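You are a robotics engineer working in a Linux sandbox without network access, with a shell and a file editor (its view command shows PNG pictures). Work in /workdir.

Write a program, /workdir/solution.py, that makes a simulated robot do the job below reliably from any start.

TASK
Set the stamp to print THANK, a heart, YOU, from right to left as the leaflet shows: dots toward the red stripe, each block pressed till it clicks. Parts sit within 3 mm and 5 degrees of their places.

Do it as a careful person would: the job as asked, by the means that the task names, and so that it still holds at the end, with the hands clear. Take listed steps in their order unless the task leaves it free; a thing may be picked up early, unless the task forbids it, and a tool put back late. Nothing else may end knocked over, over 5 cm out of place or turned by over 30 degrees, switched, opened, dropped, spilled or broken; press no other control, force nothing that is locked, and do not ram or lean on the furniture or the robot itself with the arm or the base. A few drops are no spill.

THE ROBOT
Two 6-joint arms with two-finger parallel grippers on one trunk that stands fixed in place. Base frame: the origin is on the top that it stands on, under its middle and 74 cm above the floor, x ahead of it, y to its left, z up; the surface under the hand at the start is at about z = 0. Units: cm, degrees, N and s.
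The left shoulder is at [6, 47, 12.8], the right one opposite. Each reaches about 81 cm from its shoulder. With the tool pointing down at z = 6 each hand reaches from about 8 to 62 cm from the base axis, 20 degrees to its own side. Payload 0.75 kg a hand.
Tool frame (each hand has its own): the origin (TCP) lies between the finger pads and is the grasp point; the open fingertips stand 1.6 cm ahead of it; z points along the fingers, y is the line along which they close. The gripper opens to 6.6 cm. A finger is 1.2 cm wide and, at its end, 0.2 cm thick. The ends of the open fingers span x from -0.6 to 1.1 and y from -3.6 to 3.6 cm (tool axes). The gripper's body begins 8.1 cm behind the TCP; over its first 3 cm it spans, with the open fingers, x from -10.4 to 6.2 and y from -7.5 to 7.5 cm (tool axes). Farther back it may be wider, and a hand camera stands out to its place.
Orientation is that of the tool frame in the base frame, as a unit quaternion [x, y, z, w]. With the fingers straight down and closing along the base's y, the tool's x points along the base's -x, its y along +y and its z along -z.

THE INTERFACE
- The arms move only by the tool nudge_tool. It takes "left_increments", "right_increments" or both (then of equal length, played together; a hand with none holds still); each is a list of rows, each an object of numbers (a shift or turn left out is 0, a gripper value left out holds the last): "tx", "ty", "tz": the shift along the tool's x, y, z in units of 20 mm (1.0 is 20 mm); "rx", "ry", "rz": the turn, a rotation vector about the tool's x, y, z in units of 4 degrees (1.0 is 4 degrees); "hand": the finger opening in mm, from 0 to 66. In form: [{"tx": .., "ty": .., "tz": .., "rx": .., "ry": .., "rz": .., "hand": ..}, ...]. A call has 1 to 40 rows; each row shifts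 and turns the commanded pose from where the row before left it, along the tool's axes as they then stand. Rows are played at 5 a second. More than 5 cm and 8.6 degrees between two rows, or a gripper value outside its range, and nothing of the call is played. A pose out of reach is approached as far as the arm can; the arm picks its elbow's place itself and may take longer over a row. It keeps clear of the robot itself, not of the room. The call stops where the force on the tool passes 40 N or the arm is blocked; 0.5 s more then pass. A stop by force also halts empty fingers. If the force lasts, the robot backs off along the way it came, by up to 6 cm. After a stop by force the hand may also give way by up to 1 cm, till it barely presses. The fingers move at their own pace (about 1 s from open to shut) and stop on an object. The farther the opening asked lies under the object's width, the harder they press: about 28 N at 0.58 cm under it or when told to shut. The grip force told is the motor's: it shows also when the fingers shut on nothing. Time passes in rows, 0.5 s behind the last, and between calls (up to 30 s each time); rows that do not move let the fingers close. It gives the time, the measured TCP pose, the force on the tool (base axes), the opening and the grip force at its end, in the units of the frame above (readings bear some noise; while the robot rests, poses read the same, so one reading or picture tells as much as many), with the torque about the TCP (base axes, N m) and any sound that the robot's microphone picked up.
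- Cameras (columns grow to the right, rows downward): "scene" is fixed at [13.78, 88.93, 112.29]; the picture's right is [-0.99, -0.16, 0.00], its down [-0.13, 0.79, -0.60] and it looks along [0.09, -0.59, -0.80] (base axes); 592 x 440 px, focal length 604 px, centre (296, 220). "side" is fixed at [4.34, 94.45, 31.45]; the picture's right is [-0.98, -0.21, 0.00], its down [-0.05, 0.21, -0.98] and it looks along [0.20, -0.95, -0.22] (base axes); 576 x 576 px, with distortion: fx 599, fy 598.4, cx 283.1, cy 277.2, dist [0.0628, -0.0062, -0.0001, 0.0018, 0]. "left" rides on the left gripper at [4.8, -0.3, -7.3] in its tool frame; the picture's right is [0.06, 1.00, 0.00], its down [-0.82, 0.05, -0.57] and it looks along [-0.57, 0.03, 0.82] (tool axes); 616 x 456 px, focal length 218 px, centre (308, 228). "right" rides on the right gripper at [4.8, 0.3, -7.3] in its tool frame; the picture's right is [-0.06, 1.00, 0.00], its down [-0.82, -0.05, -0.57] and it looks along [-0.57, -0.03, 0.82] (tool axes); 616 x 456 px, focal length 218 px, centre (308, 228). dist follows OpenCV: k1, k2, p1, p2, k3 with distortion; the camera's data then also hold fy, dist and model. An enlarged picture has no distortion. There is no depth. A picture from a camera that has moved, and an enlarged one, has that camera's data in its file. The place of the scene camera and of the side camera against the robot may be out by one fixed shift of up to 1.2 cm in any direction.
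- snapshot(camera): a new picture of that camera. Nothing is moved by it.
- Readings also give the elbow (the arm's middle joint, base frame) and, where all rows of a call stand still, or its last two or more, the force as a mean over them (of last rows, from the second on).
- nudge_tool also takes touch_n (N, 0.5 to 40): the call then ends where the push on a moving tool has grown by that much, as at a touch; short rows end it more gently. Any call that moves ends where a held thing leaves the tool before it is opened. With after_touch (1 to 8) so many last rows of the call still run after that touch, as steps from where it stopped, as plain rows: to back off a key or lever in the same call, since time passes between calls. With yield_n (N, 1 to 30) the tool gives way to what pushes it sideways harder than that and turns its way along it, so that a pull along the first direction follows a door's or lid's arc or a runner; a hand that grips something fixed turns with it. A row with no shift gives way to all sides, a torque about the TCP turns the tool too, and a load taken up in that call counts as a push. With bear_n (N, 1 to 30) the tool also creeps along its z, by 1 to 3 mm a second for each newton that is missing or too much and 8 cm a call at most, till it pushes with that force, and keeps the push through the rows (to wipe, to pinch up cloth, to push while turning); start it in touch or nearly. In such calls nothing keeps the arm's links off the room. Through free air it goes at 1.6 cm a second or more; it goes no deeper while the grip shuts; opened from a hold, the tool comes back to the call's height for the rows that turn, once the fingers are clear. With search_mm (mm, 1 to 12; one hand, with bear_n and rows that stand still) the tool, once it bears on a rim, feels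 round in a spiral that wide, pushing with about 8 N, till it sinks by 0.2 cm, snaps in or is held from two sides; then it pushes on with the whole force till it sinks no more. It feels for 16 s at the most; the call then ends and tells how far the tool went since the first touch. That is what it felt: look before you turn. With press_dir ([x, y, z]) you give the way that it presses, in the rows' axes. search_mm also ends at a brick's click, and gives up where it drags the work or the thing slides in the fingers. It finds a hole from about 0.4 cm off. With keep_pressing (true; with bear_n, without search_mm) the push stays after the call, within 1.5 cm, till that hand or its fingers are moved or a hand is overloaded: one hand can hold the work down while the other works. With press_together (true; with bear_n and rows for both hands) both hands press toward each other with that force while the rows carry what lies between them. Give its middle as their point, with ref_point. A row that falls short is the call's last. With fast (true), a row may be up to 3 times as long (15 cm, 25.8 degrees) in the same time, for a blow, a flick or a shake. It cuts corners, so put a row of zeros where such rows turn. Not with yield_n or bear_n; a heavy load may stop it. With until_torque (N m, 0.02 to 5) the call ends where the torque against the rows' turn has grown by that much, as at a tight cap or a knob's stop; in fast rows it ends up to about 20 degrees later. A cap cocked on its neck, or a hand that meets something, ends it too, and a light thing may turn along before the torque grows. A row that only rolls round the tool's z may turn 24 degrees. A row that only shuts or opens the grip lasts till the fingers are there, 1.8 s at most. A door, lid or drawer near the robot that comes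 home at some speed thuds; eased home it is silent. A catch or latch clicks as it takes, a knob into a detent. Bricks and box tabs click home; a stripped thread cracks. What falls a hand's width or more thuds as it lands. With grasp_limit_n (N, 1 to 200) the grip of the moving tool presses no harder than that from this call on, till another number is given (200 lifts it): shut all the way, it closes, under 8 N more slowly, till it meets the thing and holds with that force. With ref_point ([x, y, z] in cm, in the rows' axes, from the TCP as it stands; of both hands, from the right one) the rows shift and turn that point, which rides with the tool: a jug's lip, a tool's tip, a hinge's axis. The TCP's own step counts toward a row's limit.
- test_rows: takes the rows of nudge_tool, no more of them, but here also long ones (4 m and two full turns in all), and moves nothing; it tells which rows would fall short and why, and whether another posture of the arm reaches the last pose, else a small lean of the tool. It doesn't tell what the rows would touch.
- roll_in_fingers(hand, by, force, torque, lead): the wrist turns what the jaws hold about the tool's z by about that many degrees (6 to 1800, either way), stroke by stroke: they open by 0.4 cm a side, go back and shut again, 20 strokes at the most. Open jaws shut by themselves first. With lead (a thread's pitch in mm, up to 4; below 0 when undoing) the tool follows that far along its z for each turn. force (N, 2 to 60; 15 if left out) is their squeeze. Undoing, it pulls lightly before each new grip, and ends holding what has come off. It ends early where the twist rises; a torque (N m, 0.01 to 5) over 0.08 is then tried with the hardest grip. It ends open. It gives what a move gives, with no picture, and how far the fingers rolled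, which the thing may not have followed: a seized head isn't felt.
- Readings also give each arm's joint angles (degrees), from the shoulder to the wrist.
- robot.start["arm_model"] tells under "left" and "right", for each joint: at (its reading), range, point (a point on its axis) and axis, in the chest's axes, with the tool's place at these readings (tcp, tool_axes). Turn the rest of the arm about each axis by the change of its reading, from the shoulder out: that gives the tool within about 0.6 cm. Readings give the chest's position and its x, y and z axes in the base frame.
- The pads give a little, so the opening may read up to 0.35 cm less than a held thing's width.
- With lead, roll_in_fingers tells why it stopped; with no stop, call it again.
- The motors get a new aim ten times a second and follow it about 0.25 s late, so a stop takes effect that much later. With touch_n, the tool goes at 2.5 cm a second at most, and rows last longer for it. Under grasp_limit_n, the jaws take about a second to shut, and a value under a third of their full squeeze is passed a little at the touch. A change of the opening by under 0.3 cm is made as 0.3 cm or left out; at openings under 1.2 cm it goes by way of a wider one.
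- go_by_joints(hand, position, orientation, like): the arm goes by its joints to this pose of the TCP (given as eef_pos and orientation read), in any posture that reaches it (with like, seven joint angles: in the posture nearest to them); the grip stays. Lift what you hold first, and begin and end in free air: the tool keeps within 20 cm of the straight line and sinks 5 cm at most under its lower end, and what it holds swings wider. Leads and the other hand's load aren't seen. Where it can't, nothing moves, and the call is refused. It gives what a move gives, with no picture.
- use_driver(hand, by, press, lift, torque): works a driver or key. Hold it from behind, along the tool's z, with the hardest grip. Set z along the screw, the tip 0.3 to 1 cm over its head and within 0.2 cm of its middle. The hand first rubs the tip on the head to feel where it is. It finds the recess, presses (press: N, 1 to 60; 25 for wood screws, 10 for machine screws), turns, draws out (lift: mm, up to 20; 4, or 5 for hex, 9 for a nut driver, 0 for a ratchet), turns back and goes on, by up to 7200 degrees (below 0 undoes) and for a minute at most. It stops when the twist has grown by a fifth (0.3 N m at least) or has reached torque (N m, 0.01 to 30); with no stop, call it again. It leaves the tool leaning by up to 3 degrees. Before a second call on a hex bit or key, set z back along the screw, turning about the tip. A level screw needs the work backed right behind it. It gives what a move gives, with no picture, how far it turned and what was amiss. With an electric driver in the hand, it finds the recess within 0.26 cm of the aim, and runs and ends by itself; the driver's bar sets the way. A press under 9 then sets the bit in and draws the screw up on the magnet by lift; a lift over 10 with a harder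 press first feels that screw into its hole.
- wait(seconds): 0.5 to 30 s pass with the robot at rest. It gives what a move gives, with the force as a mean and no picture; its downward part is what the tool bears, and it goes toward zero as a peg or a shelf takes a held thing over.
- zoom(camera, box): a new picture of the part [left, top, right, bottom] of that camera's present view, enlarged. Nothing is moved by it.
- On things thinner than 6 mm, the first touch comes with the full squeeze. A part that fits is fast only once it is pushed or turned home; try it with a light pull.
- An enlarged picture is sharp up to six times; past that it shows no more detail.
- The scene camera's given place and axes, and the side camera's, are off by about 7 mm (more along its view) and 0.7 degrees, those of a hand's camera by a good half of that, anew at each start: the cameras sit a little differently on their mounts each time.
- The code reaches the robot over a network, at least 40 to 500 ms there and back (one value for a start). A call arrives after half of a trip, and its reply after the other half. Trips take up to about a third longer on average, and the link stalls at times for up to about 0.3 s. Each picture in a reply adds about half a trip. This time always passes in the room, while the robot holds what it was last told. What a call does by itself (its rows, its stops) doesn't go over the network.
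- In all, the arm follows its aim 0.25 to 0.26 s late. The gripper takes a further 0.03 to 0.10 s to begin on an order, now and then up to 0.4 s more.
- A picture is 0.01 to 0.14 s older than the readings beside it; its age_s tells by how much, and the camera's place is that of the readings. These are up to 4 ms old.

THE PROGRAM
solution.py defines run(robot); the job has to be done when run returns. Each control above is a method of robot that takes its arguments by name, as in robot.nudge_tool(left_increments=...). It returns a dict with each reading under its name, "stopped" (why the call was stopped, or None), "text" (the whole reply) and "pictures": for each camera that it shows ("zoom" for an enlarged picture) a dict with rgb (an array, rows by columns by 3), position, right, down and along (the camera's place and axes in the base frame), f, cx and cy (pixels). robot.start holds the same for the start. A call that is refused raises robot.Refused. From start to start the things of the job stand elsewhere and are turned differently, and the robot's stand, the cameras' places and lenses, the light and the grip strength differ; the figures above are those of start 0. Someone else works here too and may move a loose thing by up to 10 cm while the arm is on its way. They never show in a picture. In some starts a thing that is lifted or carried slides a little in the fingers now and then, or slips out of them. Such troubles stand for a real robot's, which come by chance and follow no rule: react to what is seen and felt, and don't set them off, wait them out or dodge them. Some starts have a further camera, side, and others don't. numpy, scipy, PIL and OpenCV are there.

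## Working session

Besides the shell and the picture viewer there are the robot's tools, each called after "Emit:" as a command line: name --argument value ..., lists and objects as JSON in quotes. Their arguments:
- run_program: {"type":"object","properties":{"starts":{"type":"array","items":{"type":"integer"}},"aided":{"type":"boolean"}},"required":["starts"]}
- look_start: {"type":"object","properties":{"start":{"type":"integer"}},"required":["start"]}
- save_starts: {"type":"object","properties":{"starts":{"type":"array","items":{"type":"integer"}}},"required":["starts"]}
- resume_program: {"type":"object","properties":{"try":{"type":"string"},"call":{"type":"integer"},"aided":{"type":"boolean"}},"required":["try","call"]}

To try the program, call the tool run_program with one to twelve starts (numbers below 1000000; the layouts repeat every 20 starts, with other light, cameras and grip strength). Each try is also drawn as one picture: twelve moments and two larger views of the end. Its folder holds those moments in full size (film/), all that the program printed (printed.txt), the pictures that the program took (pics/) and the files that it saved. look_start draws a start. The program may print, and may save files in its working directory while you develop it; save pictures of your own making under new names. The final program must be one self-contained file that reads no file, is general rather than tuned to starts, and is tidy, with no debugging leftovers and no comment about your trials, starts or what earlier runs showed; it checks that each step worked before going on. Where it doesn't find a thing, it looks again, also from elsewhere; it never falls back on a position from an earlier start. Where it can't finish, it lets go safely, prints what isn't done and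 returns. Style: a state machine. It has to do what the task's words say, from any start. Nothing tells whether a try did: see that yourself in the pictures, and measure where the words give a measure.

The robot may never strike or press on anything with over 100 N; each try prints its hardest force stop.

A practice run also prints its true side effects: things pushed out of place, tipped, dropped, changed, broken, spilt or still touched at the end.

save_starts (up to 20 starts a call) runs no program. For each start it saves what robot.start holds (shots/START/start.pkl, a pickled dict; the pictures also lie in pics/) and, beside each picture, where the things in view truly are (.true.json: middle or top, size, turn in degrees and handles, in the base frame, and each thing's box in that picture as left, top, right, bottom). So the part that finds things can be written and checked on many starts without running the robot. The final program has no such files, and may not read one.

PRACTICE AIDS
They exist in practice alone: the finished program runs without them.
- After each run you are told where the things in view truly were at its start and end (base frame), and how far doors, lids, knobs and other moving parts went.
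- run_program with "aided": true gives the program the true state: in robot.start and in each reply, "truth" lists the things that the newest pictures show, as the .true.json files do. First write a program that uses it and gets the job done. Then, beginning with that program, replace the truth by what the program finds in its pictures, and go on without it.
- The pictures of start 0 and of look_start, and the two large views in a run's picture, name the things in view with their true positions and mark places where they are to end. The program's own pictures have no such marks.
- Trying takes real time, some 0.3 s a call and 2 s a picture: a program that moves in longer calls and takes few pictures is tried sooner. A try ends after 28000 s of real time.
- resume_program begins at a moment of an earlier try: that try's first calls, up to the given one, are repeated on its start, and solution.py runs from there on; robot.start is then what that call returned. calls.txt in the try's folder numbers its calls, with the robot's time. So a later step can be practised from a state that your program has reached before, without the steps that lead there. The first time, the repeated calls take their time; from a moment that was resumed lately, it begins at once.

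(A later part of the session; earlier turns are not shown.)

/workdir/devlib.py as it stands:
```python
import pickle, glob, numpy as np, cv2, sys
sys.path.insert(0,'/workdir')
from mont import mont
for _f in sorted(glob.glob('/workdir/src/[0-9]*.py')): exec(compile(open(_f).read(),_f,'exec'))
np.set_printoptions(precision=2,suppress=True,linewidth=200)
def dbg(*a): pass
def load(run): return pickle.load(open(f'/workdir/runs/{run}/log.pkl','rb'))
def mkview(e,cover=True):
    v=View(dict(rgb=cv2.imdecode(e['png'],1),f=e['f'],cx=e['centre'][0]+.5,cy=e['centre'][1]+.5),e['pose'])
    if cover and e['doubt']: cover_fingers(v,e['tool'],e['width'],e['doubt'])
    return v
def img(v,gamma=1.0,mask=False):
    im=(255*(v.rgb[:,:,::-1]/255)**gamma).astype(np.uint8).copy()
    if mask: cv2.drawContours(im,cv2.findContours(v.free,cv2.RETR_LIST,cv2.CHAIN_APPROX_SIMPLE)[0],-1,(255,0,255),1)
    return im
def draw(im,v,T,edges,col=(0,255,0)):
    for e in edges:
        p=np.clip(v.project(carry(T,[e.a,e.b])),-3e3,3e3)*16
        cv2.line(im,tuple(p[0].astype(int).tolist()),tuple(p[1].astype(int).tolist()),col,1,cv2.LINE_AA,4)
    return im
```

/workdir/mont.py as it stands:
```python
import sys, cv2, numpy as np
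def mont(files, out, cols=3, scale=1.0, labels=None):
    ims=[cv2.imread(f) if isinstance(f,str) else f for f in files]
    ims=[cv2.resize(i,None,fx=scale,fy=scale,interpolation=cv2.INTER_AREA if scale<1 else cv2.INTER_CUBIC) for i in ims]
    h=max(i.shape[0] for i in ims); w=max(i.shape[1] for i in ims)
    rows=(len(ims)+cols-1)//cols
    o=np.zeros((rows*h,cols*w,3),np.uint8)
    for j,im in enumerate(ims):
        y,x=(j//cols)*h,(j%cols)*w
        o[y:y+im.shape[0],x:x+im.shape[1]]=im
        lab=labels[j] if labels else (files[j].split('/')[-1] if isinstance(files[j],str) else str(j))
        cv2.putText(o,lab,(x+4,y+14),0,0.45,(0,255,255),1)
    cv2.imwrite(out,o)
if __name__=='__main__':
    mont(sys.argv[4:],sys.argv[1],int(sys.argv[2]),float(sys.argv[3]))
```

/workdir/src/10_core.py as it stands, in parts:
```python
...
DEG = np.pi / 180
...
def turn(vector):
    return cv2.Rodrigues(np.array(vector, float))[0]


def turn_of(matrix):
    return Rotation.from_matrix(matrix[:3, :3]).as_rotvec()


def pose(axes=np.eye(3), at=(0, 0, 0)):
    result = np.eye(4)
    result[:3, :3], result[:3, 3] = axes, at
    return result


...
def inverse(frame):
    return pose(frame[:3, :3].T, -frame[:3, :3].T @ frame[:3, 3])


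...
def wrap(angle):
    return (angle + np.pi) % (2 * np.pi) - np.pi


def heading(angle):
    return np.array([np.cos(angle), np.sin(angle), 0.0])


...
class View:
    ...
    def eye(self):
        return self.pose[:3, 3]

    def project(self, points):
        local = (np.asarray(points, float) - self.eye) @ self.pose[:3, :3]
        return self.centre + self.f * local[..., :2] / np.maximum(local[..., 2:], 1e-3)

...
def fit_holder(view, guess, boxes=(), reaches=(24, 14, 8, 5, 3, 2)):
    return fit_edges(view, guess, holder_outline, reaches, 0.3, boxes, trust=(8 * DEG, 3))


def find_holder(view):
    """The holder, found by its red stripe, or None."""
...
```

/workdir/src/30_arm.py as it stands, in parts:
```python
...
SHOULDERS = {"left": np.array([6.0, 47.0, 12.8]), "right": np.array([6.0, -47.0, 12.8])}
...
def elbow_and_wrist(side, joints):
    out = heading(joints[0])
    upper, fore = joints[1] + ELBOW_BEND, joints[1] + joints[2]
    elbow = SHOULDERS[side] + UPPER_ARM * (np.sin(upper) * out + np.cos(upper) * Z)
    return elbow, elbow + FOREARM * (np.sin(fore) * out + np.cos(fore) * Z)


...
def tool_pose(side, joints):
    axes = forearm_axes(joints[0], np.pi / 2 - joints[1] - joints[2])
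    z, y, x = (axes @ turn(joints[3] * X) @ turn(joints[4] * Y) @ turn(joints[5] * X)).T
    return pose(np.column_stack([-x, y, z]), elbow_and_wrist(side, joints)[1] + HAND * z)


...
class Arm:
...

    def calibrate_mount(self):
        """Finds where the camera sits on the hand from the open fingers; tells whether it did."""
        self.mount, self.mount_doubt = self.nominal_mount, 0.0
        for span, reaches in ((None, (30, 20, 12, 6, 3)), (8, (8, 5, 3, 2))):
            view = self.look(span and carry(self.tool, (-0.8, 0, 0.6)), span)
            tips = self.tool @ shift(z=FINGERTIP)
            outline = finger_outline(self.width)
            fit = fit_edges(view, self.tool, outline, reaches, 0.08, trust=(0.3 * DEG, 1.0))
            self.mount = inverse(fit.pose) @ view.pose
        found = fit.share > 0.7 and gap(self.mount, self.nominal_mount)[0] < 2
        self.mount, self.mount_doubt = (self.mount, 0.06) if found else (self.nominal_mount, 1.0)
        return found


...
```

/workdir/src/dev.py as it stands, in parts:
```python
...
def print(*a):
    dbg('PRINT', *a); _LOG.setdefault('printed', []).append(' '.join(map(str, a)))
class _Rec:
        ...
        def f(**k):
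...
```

View /workdir/v/walls.jpg

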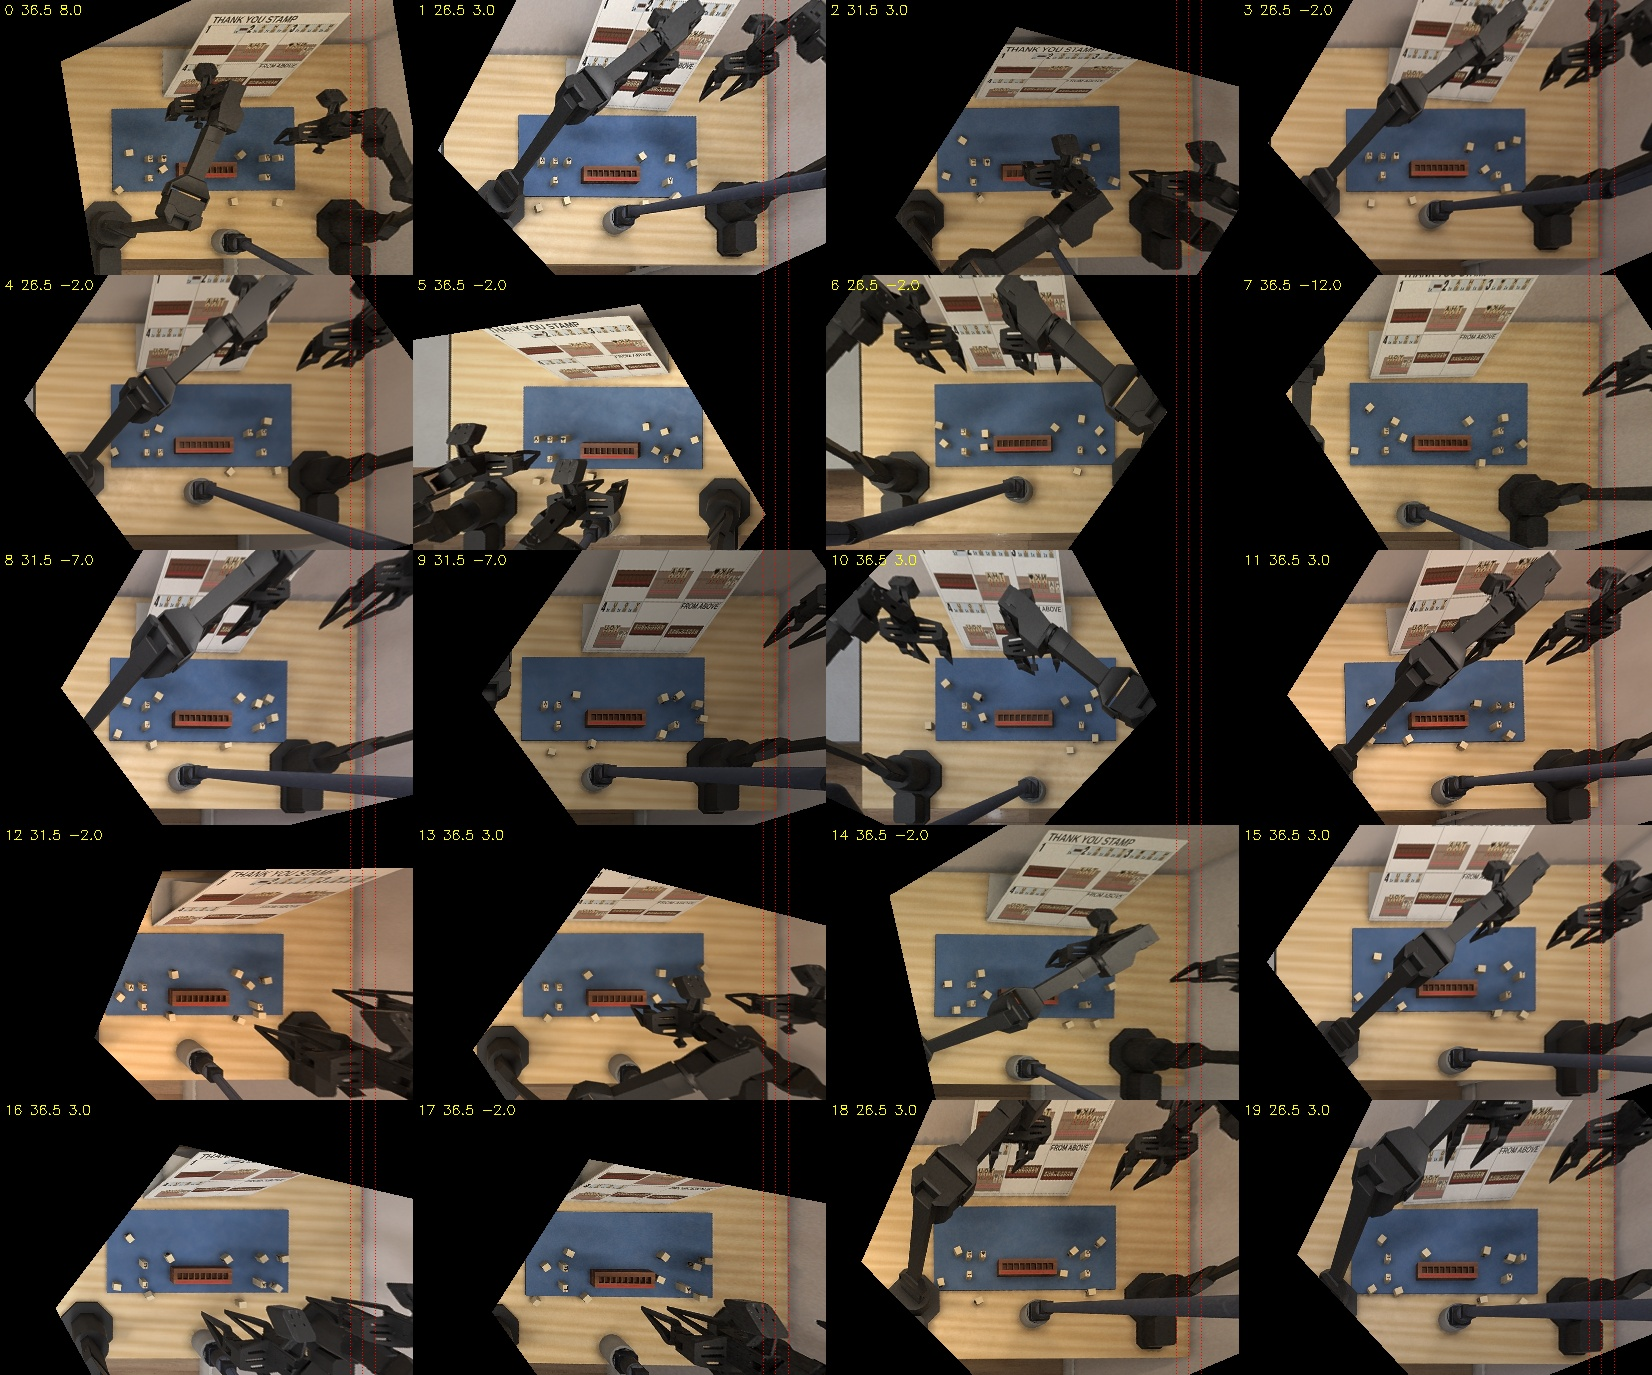

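```bash
cd /workdir; cat > t2.py <<'E'
from devlib import *
import os
if not os.path.exists('cal005.pkl'):
    D={}
    for s in (9,3,1,18):
        L=load(f'005_start{s}'); h=[t for k,t in L['truth'].items() if 'holder' in k][0]
        H=pose(turn(-np.pi/2*Z),(*h['centre'][:2],3)); S=[]
        for e in L['views']:
            if e['by']=='calibrate_mount' or (e['tag'] not in (None,'survey')): continue
            v=mkview(e); f=fit_holder(v,H)
            if not(f.share>.9 and f.count>250): f=find_holder(v)
            if f and f.share>.9 and f.count>250:
                axes = np.kron(np.eye(2), v.pose[:3, :3])
                S.append((e['side'],e['motors'],inverse(v.pose)@f.pose,np.linalg.inv(axes.T @ f.weight @ axes + 1e-3 * np.eye(6)),e['mount'],e['n']))
        D[s]=(H,S); print(s,len(S))
    pickle.dump(D,open('cal005.pkl','wb'))
D=pickle.load(open('cal005.pkl','rb'))
for model in ('off','off+mrot','off+mrot+mtr','off+mrot+mtr+sag','off+mrot+mtr+f'):
  print(model)
  for s,(H,S) in D.items():
    for side in ('left','right'):
        SS=[x for x in S if x[0]==side]
        def err(p,raw=False):
            rows=[] if raw else [p[:6]/(5*DEG), p[6:9]/(5*DEG if 'mrot' in model else 1e-5), p[9:12]/(2 if 'mtr' in model else 1e-4), p[12:15]/(3*DEG if 'sag' in model else 1e-5),p[15:]/(.1 if '+f' in model else 1e-6)]
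            for _,m,seen,cov,mount,n in SS:
                el,wr=elbow_and_wrist(side,m); t=tool_pose(side,m); r=lambda q: (q-SHOULDERS[side])@heading(m[0])
                sag=np.array([0,p[12]*r(wr)/40,p[13]*(r(wr)-r(el))/30,0,p[14]*(r(t[:3,3])-r(wr))/20,0])
                pr=inverse(tool_pose(side,m+p[:6]+sag)@pose(turn(p[6:9]),p[9:12])@mount)@H
                e=np.r_[turn_of(pr@inverse(seen)),pr[:3,3]-seen[:3,3]*(1,1,1+p[15])]
                rows.append(e if raw else np.linalg.cholesky(np.linalg.inv(cov+np.diag(np.repeat([.15*DEG,.05],3)**2))).T@e)
            return np.array(rows) if raw else np.concatenate(rows)
        r=least_squares(err,np.zeros(16),x_scale='jac',loss='soft_l1'); p=r.x; R=err(p,True)
        print(s,side[0],len(SS),'off',p[:6]/DEG,'mrot',p[6:9]/DEG,'mtr',p[9:12],'sag',p[12:15]/DEG,p[15:]*100,'rms',R[:,:3].std()/DEG//.01/100,np.sqrt((R[:,3:]**2).mean())//.001/1000)
E
python3 t2.py
```

```text
9 19
3 18
1 20
18 20
off
9 l 9 off [ 0.79 -0.91  1.96 -2.35 -1.28 -1.57] mrot [ 0.  0. -0.] mtr [ 0. -0.  0.] sag [-0. -0.  0.] [-0.] rms 0.33 0.202
9 r 10 off [-1.17 -0.32  0.6   1.86  0.41  1.28] mrot [-0.  0.  0.] mtr [0. 0. 0.] sag [-0. -0.  0.] [-0.] rms 0.44 0.226
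3 l 10 off [-0.83  0.72  0.    3.   -0.21 -2.5 ] mrot [ 0.  0. -0.] mtr [ 0. -0.  0.] sag [-0. -0.  0.] [-0.] rms 0.52 0.225
3 r 8 off [ 1.45  1.4  -0.5  -5.53 -0.16 -2.23] mrot [-0.  0. -0.] mtr [ 0.  0. -0.] sag [-0. -0.  0.] [-0.] rms 0.74 0.237
1 l 10 off [-1.23  0.33  0.36  1.43 -2.1   0.99] mrot [0. 0. 0.] mtr [ 0. -0.  0.] sag [-0. -0.  0.] [-0.] rms 0.57 0.209
1 r 10 off [-0.63 -0.29  0.68 -0.01  0.81 -2.28] mrot [ 0.  0. -0.] mtr [ 0. -0.  0.] sag [-0. -0.  0.] [-0.] rms 0.4 0.255
18 l 10 off [-1.57  0.48 -0.29  3.82 -0.45 -3.93] mrot [ 0.  0. -0.] mtr [ 0. -0.  0.] sag [-0. -0.  0.] [-0.] rms 0.3 0.198
18 r 10 off [-1.26 -0.22  0.75  1.78  1.06  0.24] mrot [-0.  0.  0.] mtr [0. 0. 0.] sag [-0. -0.  0.] [-0.] rms 0.29 0.15
off+mrot
9 l 9 off [ 0.88 -0.5   1.12 -2.49 -0.81 -0.77] mrot [ 0.14  1.05 -0.77] mtr [ 0. -0.  0.] sag [ 0. -0. -0.] [-0.] rms 0.49 0.116
9 r 10 off [-0.87 -0.64  1.12  1.44 -0.21  0.9 ] mrot [-0.32  1.21  0.9 ] mtr [ 0. -0.  0.] sag [ 0. -0. -0.] [-0.] rms 0.4 0.084
3 l 10 off [-0.85  0.57  0.18  3.03 -0.49 -1.32] mrot [ 0.09  1.19 -1.32] mtr [ 0. -0.  0.] sag [-0. -0. -0.] [-0.] rms 0.73 0.115
3 r 8 off [ 1.62  1.29 -0.51 -5.92 -0.2  -0.95] mrot [-0.16  1.33 -0.95] mtr [0. 0. 0.] sag [-0. -0. -0.] [-0.] rms 0.84 0.145
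1 l 10 off [-1.15  0.41  0.28  1.3  -2.12  0.54] mrot [0.12 0.96 0.54] mtr [ 0. -0.  0.] sag [-0. -0. -0.] [-0.] rms 0.83 0.099
1 r 10 off [-0.5  -0.15  0.42 -0.03  0.78 -1.03] mrot [ 0.28  1.27 -1.03] mtr [ 0. -0.  0.] sag [ 0. -0. -0.] [-0.] rms 0.68 0.123
18 l 10 off [-1.59  0.31 -0.01  3.87 -0.83 -2.01] mrot [ 0.11  1.02 -2.01] mtr [ 0. -0.  0.] sag [-0. -0. -0.] [-0.] rms 0.56 0.099
18 r 10 off [-1.2  -0.23  0.78  1.68  0.96  0.18] mrot [-0.2   0.62  0.18] mtr [0. 0. 0.] sag [ 0. -0. -0.] [-0.] rms 0.35 0.096
off+mrot+mtr
9 l 9 off [ 0.89 -0.13  0.57 -2.48 -0.46 -0.74] mrot [ 0.06  0.13 -0.74] mtr [ 0.37 -0.04  0.03] sag [ 0. -0. -0.] [0.] rms 0.35 0.024
9 r 10 off [-0.88 -0.27  0.59  1.46  0.26  0.88] mrot [-0.31  0.2   0.88] mtr [0.35 0.01 0.11] sag [ 0. -0. -0.] [0.] rms 0.24 0.03
3 l 10 off [-0.83  1.01 -0.49  3.04  0.05 -1.29] mrot [-0.13  0.27 -1.29] mtr [ 0.33 -0.1   0.05] sag [-0. -0.  0.] [0.] rms 0.51 0.084
3 r 8 off [ 1.55  1.72 -1.13 -5.84  0.35 -1.  ] mrot [-0.01  0.2  -1.  ] mtr [0.36 0.08 0.04] sag [-0. -0.  0.] [0.] rms 0.63 0.117
1 l 10 off [-1.18  0.82 -0.23  1.37 -1.77  0.52] mrot [ 0.05 -0.05  0.52] mtr [ 0.35 -0.06  0.04] sag [ 0.  0. -0.] [0.] rms 0.63 0.061
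1 r 10 off [-0.42  0.21 -0.11 -0.16  1.18 -1.01] mrot [-0.08  0.16 -1.01] mtr [ 0.42 -0.15  0.08] sag [-0. -0.  0.] [0.] rms 0.34 0.046
18 l 10 off [-1.58  0.57 -0.44  3.89 -0.47 -1.99] mrot [-0.05  0.08 -1.99] mtr [ 0.31 -0.08  0.09] sag [-0. -0.  0.] [0.] rms 0.26 0.058
18 r 10 off [-1.2   0.04  0.26  1.68  1.37  0.17] mrot [-0.13 -0.12  0.17] mtr [0.29 0.03 0.11] sag [ 0. -0.  0.] [0.] rms 0.28 0.051
off+mrot+mtr+sag
9 l 9 off [ 0.89 -0.56  1.57 -2.48 -0.55 -0.75] mrot [ 0.04  0.27 -0.75] mtr [ 0.34 -0.04  0.02] sag [ 0.27 -0.87 -0.06] [0.] rms 0.34 0.026
9 r 10 off [-0.89 -0.34  1.11  1.46  0.29  0.87] mrot [-0.28  0.24  0.87] mtr [0.34 0.02 0.11] sag [ 0.08 -0.56 -0.04] [0.] rms 0.23 0.029
3 l 10 off [-0.82  1.57 -0.6   3.03  0.19 -1.28] mrot [ 0.05  0.15 -1.28] mtr [ 0.35 -0.05  0.1 ] sag [-0.41 -0.11  0.15] [0.] rms 0.53 0.059
3 r 8 off [ 1.55  2.13 -0.54 -5.82  0.39 -1.01] mrot [-0.16 -0.   -1.01] mtr [0.38 0.04 0.14] sag [-0.46 -0.67  0.31] [-0.] rms 0.61 0.081
1 l 10 off [-1.18  0.86 -0.13  1.36 -1.83  0.53] mrot [ 0.04 -0.01  0.53] mtr [ 0.35 -0.06 -0.01] sag [-0.02 -0.05 -0.25] [0.] rms 0.63 0.058
1 r 10 off [-0.42  0.25 -0.04 -0.16  1.3  -1.01] mrot [-0.06  0.12 -1.01] mtr [ 0.43 -0.14  0.12] sag [-0.   -0.22  0.26] [0.] rms 0.35 0.045
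18 l 10 off [-1.58  0.93 -0.44  3.91 -0.45 -1.98] mrot [ 0.08 -0.01 -1.98] mtr [ 0.32 -0.06  0.12] sag [-0.34 -0.04  0.07] [0.] rms 0.27 0.041
18 r 10 off [-1.18 -0.24  0.37  1.65  1.46  0.18] mrot [-0.06 -0.09  0.18] mtr [0.29 0.04 0.16] sag [ 0.21 -0.19  0.34] [0.] rms 0.26 0.054
off+mrot+mtr+f
9 l 9 off [ 0.9  -0.13  0.58 -2.49 -0.46 -0.74] mrot [ 0.05  0.12 -0.74] mtr [ 0.41 -0.04 -0.02] sag [ 0. -0. -0.] [0.33] rms 0.36 0.029
9 r 10 off [-0.89 -0.26  0.59  1.47  0.26  0.87] mrot [-0.34  0.22  0.87] mtr [0.41 0.01 0.01] sag [ 0. -0. -0.] [0.6] rms 0.24 0.03
3 l 10 off [-0.82  1.02 -0.49  3.03  0.04 -1.29] mrot [-0.12  0.27 -1.29] mtr [ 0.38 -0.1  -0.02] sag [-0. -0.  0.] [0.44] rms 0.51 0.076
3 r 8 off [ 1.55  1.73 -1.12 -5.83  0.34 -1.01] mrot [-0.03  0.22 -1.01] mtr [ 0.42  0.08 -0.06] sag [-0. -0.  0.] [0.54] rms 0.64 0.113
1 l 10 off [-1.18  0.82 -0.22  1.37 -1.78  0.53] mrot [ 0.06 -0.04  0.53] mtr [ 0.43 -0.06 -0.07] sag [ 0.  0. -0.] [0.65] rms 0.63 0.053
1 r 10 off [-0.42  0.21 -0.11 -0.15  1.18 -1.02] mrot [-0.09  0.16 -1.02] mtr [ 0.46 -0.15  0.03] sag [-0. -0.  0.] [0.31] rms 0.34 0.04
18 l 10 off [-1.58  0.58 -0.44  3.89 -0.46 -1.99] mrot [-0.04  0.08 -1.99] mtr [ 0.34 -0.09  0.05] sag [-0. -0.  0.] [0.23] rms 0.27 0.055
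18 r 10 off [-1.21  0.04  0.27  1.7   1.36  0.17] mrot [-0.15 -0.12  0.17] mtr [0.34 0.02 0.04] sag [ 0. -0.  0.] [0.42] rms 0.28 0.05
```

```bash
cd /workdir; cat > t3.py <<'E'
from devlib import *
for s in (9,18):
    L=load(f'005_start{s}')
    V=[e for e in L['views'] if e['tag'] not in (None,'survey')]
    mont([img(mkview(e),mask=True) for e in V],f'v/blk{s}.jpg',7,.4,[f"{e['n']} {e['tag']}" for e in V])
    V=[e for e in L['views'] if e['tag']=='survey']
    mont([img(mkview(e),mask=True) for e in V],f'v/sur{s}.jpg',4,.7,[f"{e['n']} {e['tag']}" for e in V])
E
python3 t3.py
```

```text
(no output)
```

View /workdir/v/blk9.jpg

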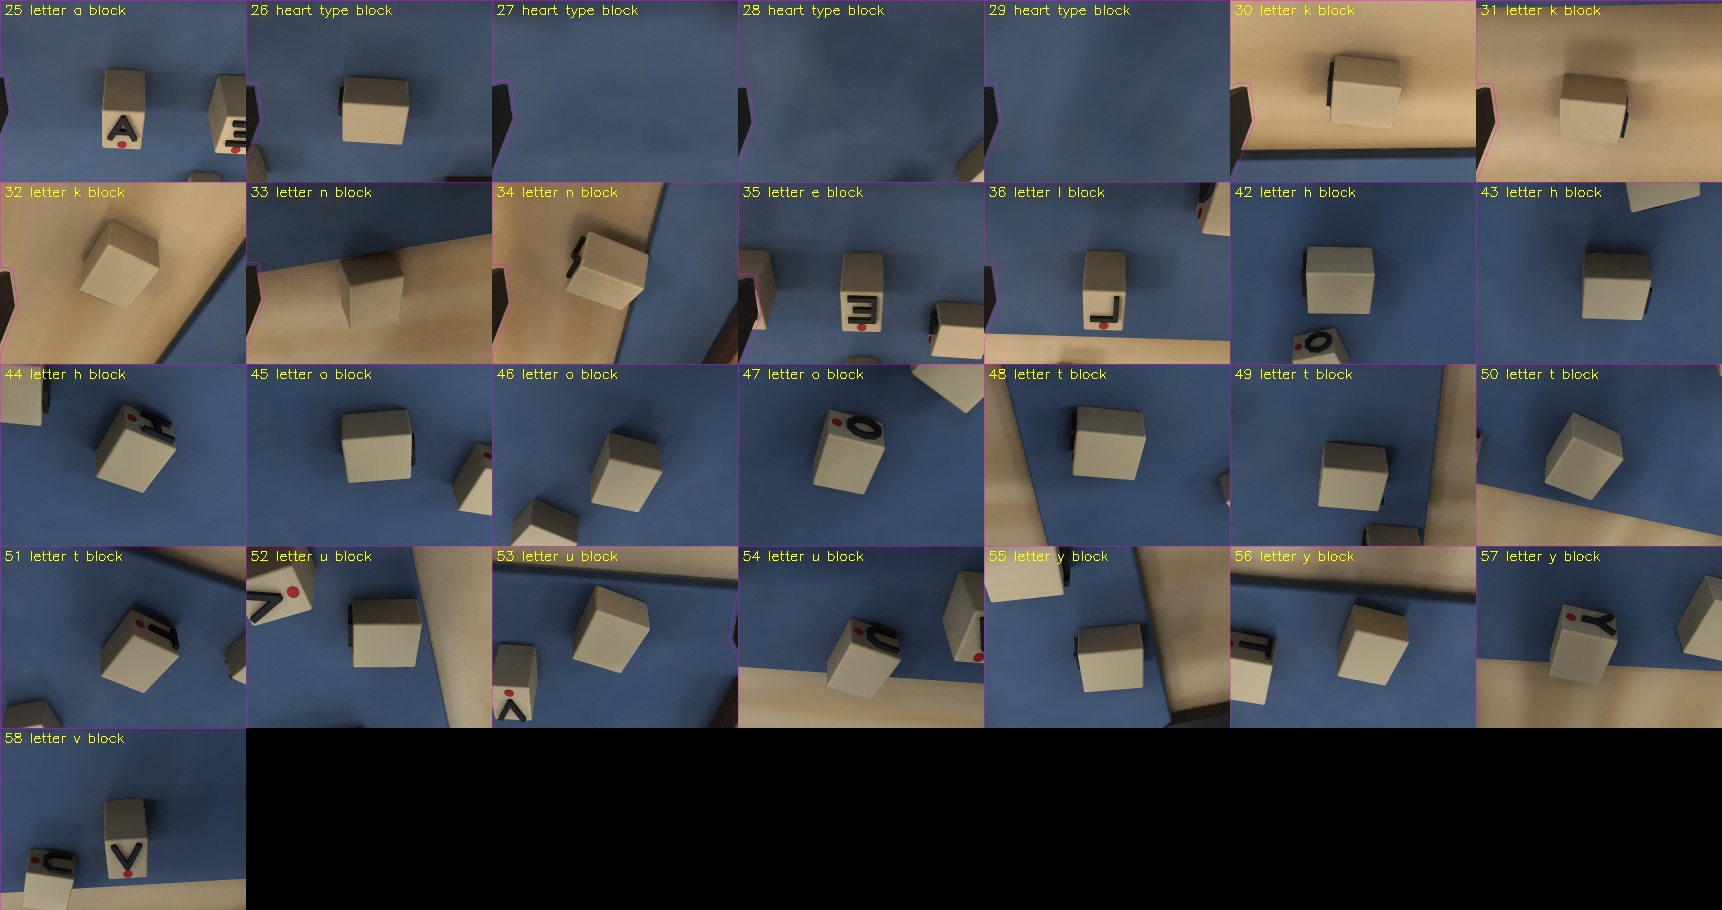

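View /workdir/v/sur18.jpg

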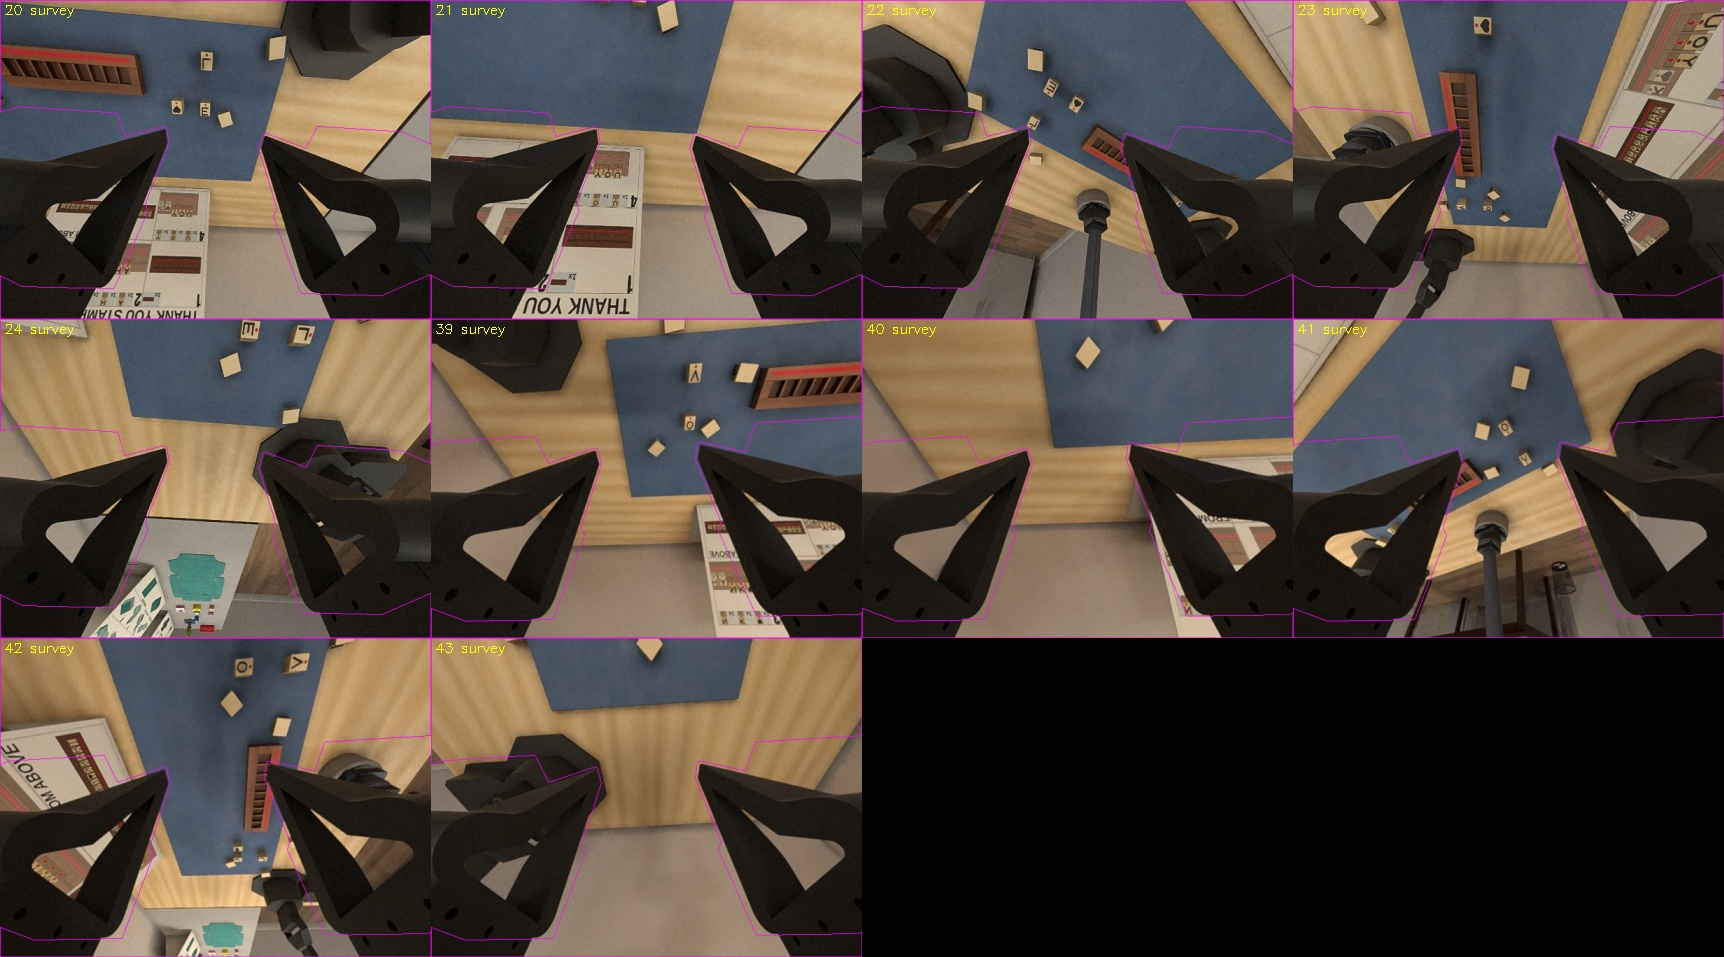

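```bash
cd /workdir; cat > t3.py <<'E'
from devlib import *
ims=[];labs=[]
for s,ns in ((9,(25,35,36,58,44,47,51,54,57,34)),(18,None),(3,None),(1,None)):
    L=load(f'005_start{s}')
    V=[e for e in L['views'] if e['tag'] not in (None,'survey')]
    for e in V:
        t=e['truth'][e['tag']]; v=mkview(e); c=np.array(t['centre'])
        az=np.arctan2(*(v.eye-c)[1::-1])
        if ns: ok=e['n'] in ns
        else: ok=(any(k in e['tag'] for k in (' k ',' n ')) and abs(wrap(az-t['yaw']*DEG-np.pi))<1) or ('heart' in e['tag'] and s!=1) or (s==18 and ' o ' in e['tag'])
        if ok:
            p=v.project(c).astype(int); p=np.clip(p,150,v.size-150)
            ims.append(img(v,.8)[p[1]-150:p[1]+150,p[0]-150:p[0]+150]); labs.append(f"{s} {e['n']} {e['tag']}")
mont(ims,'v/gl.jpg',6,1,labs)
E
python3 t3.py
```

```text
(no output)
```

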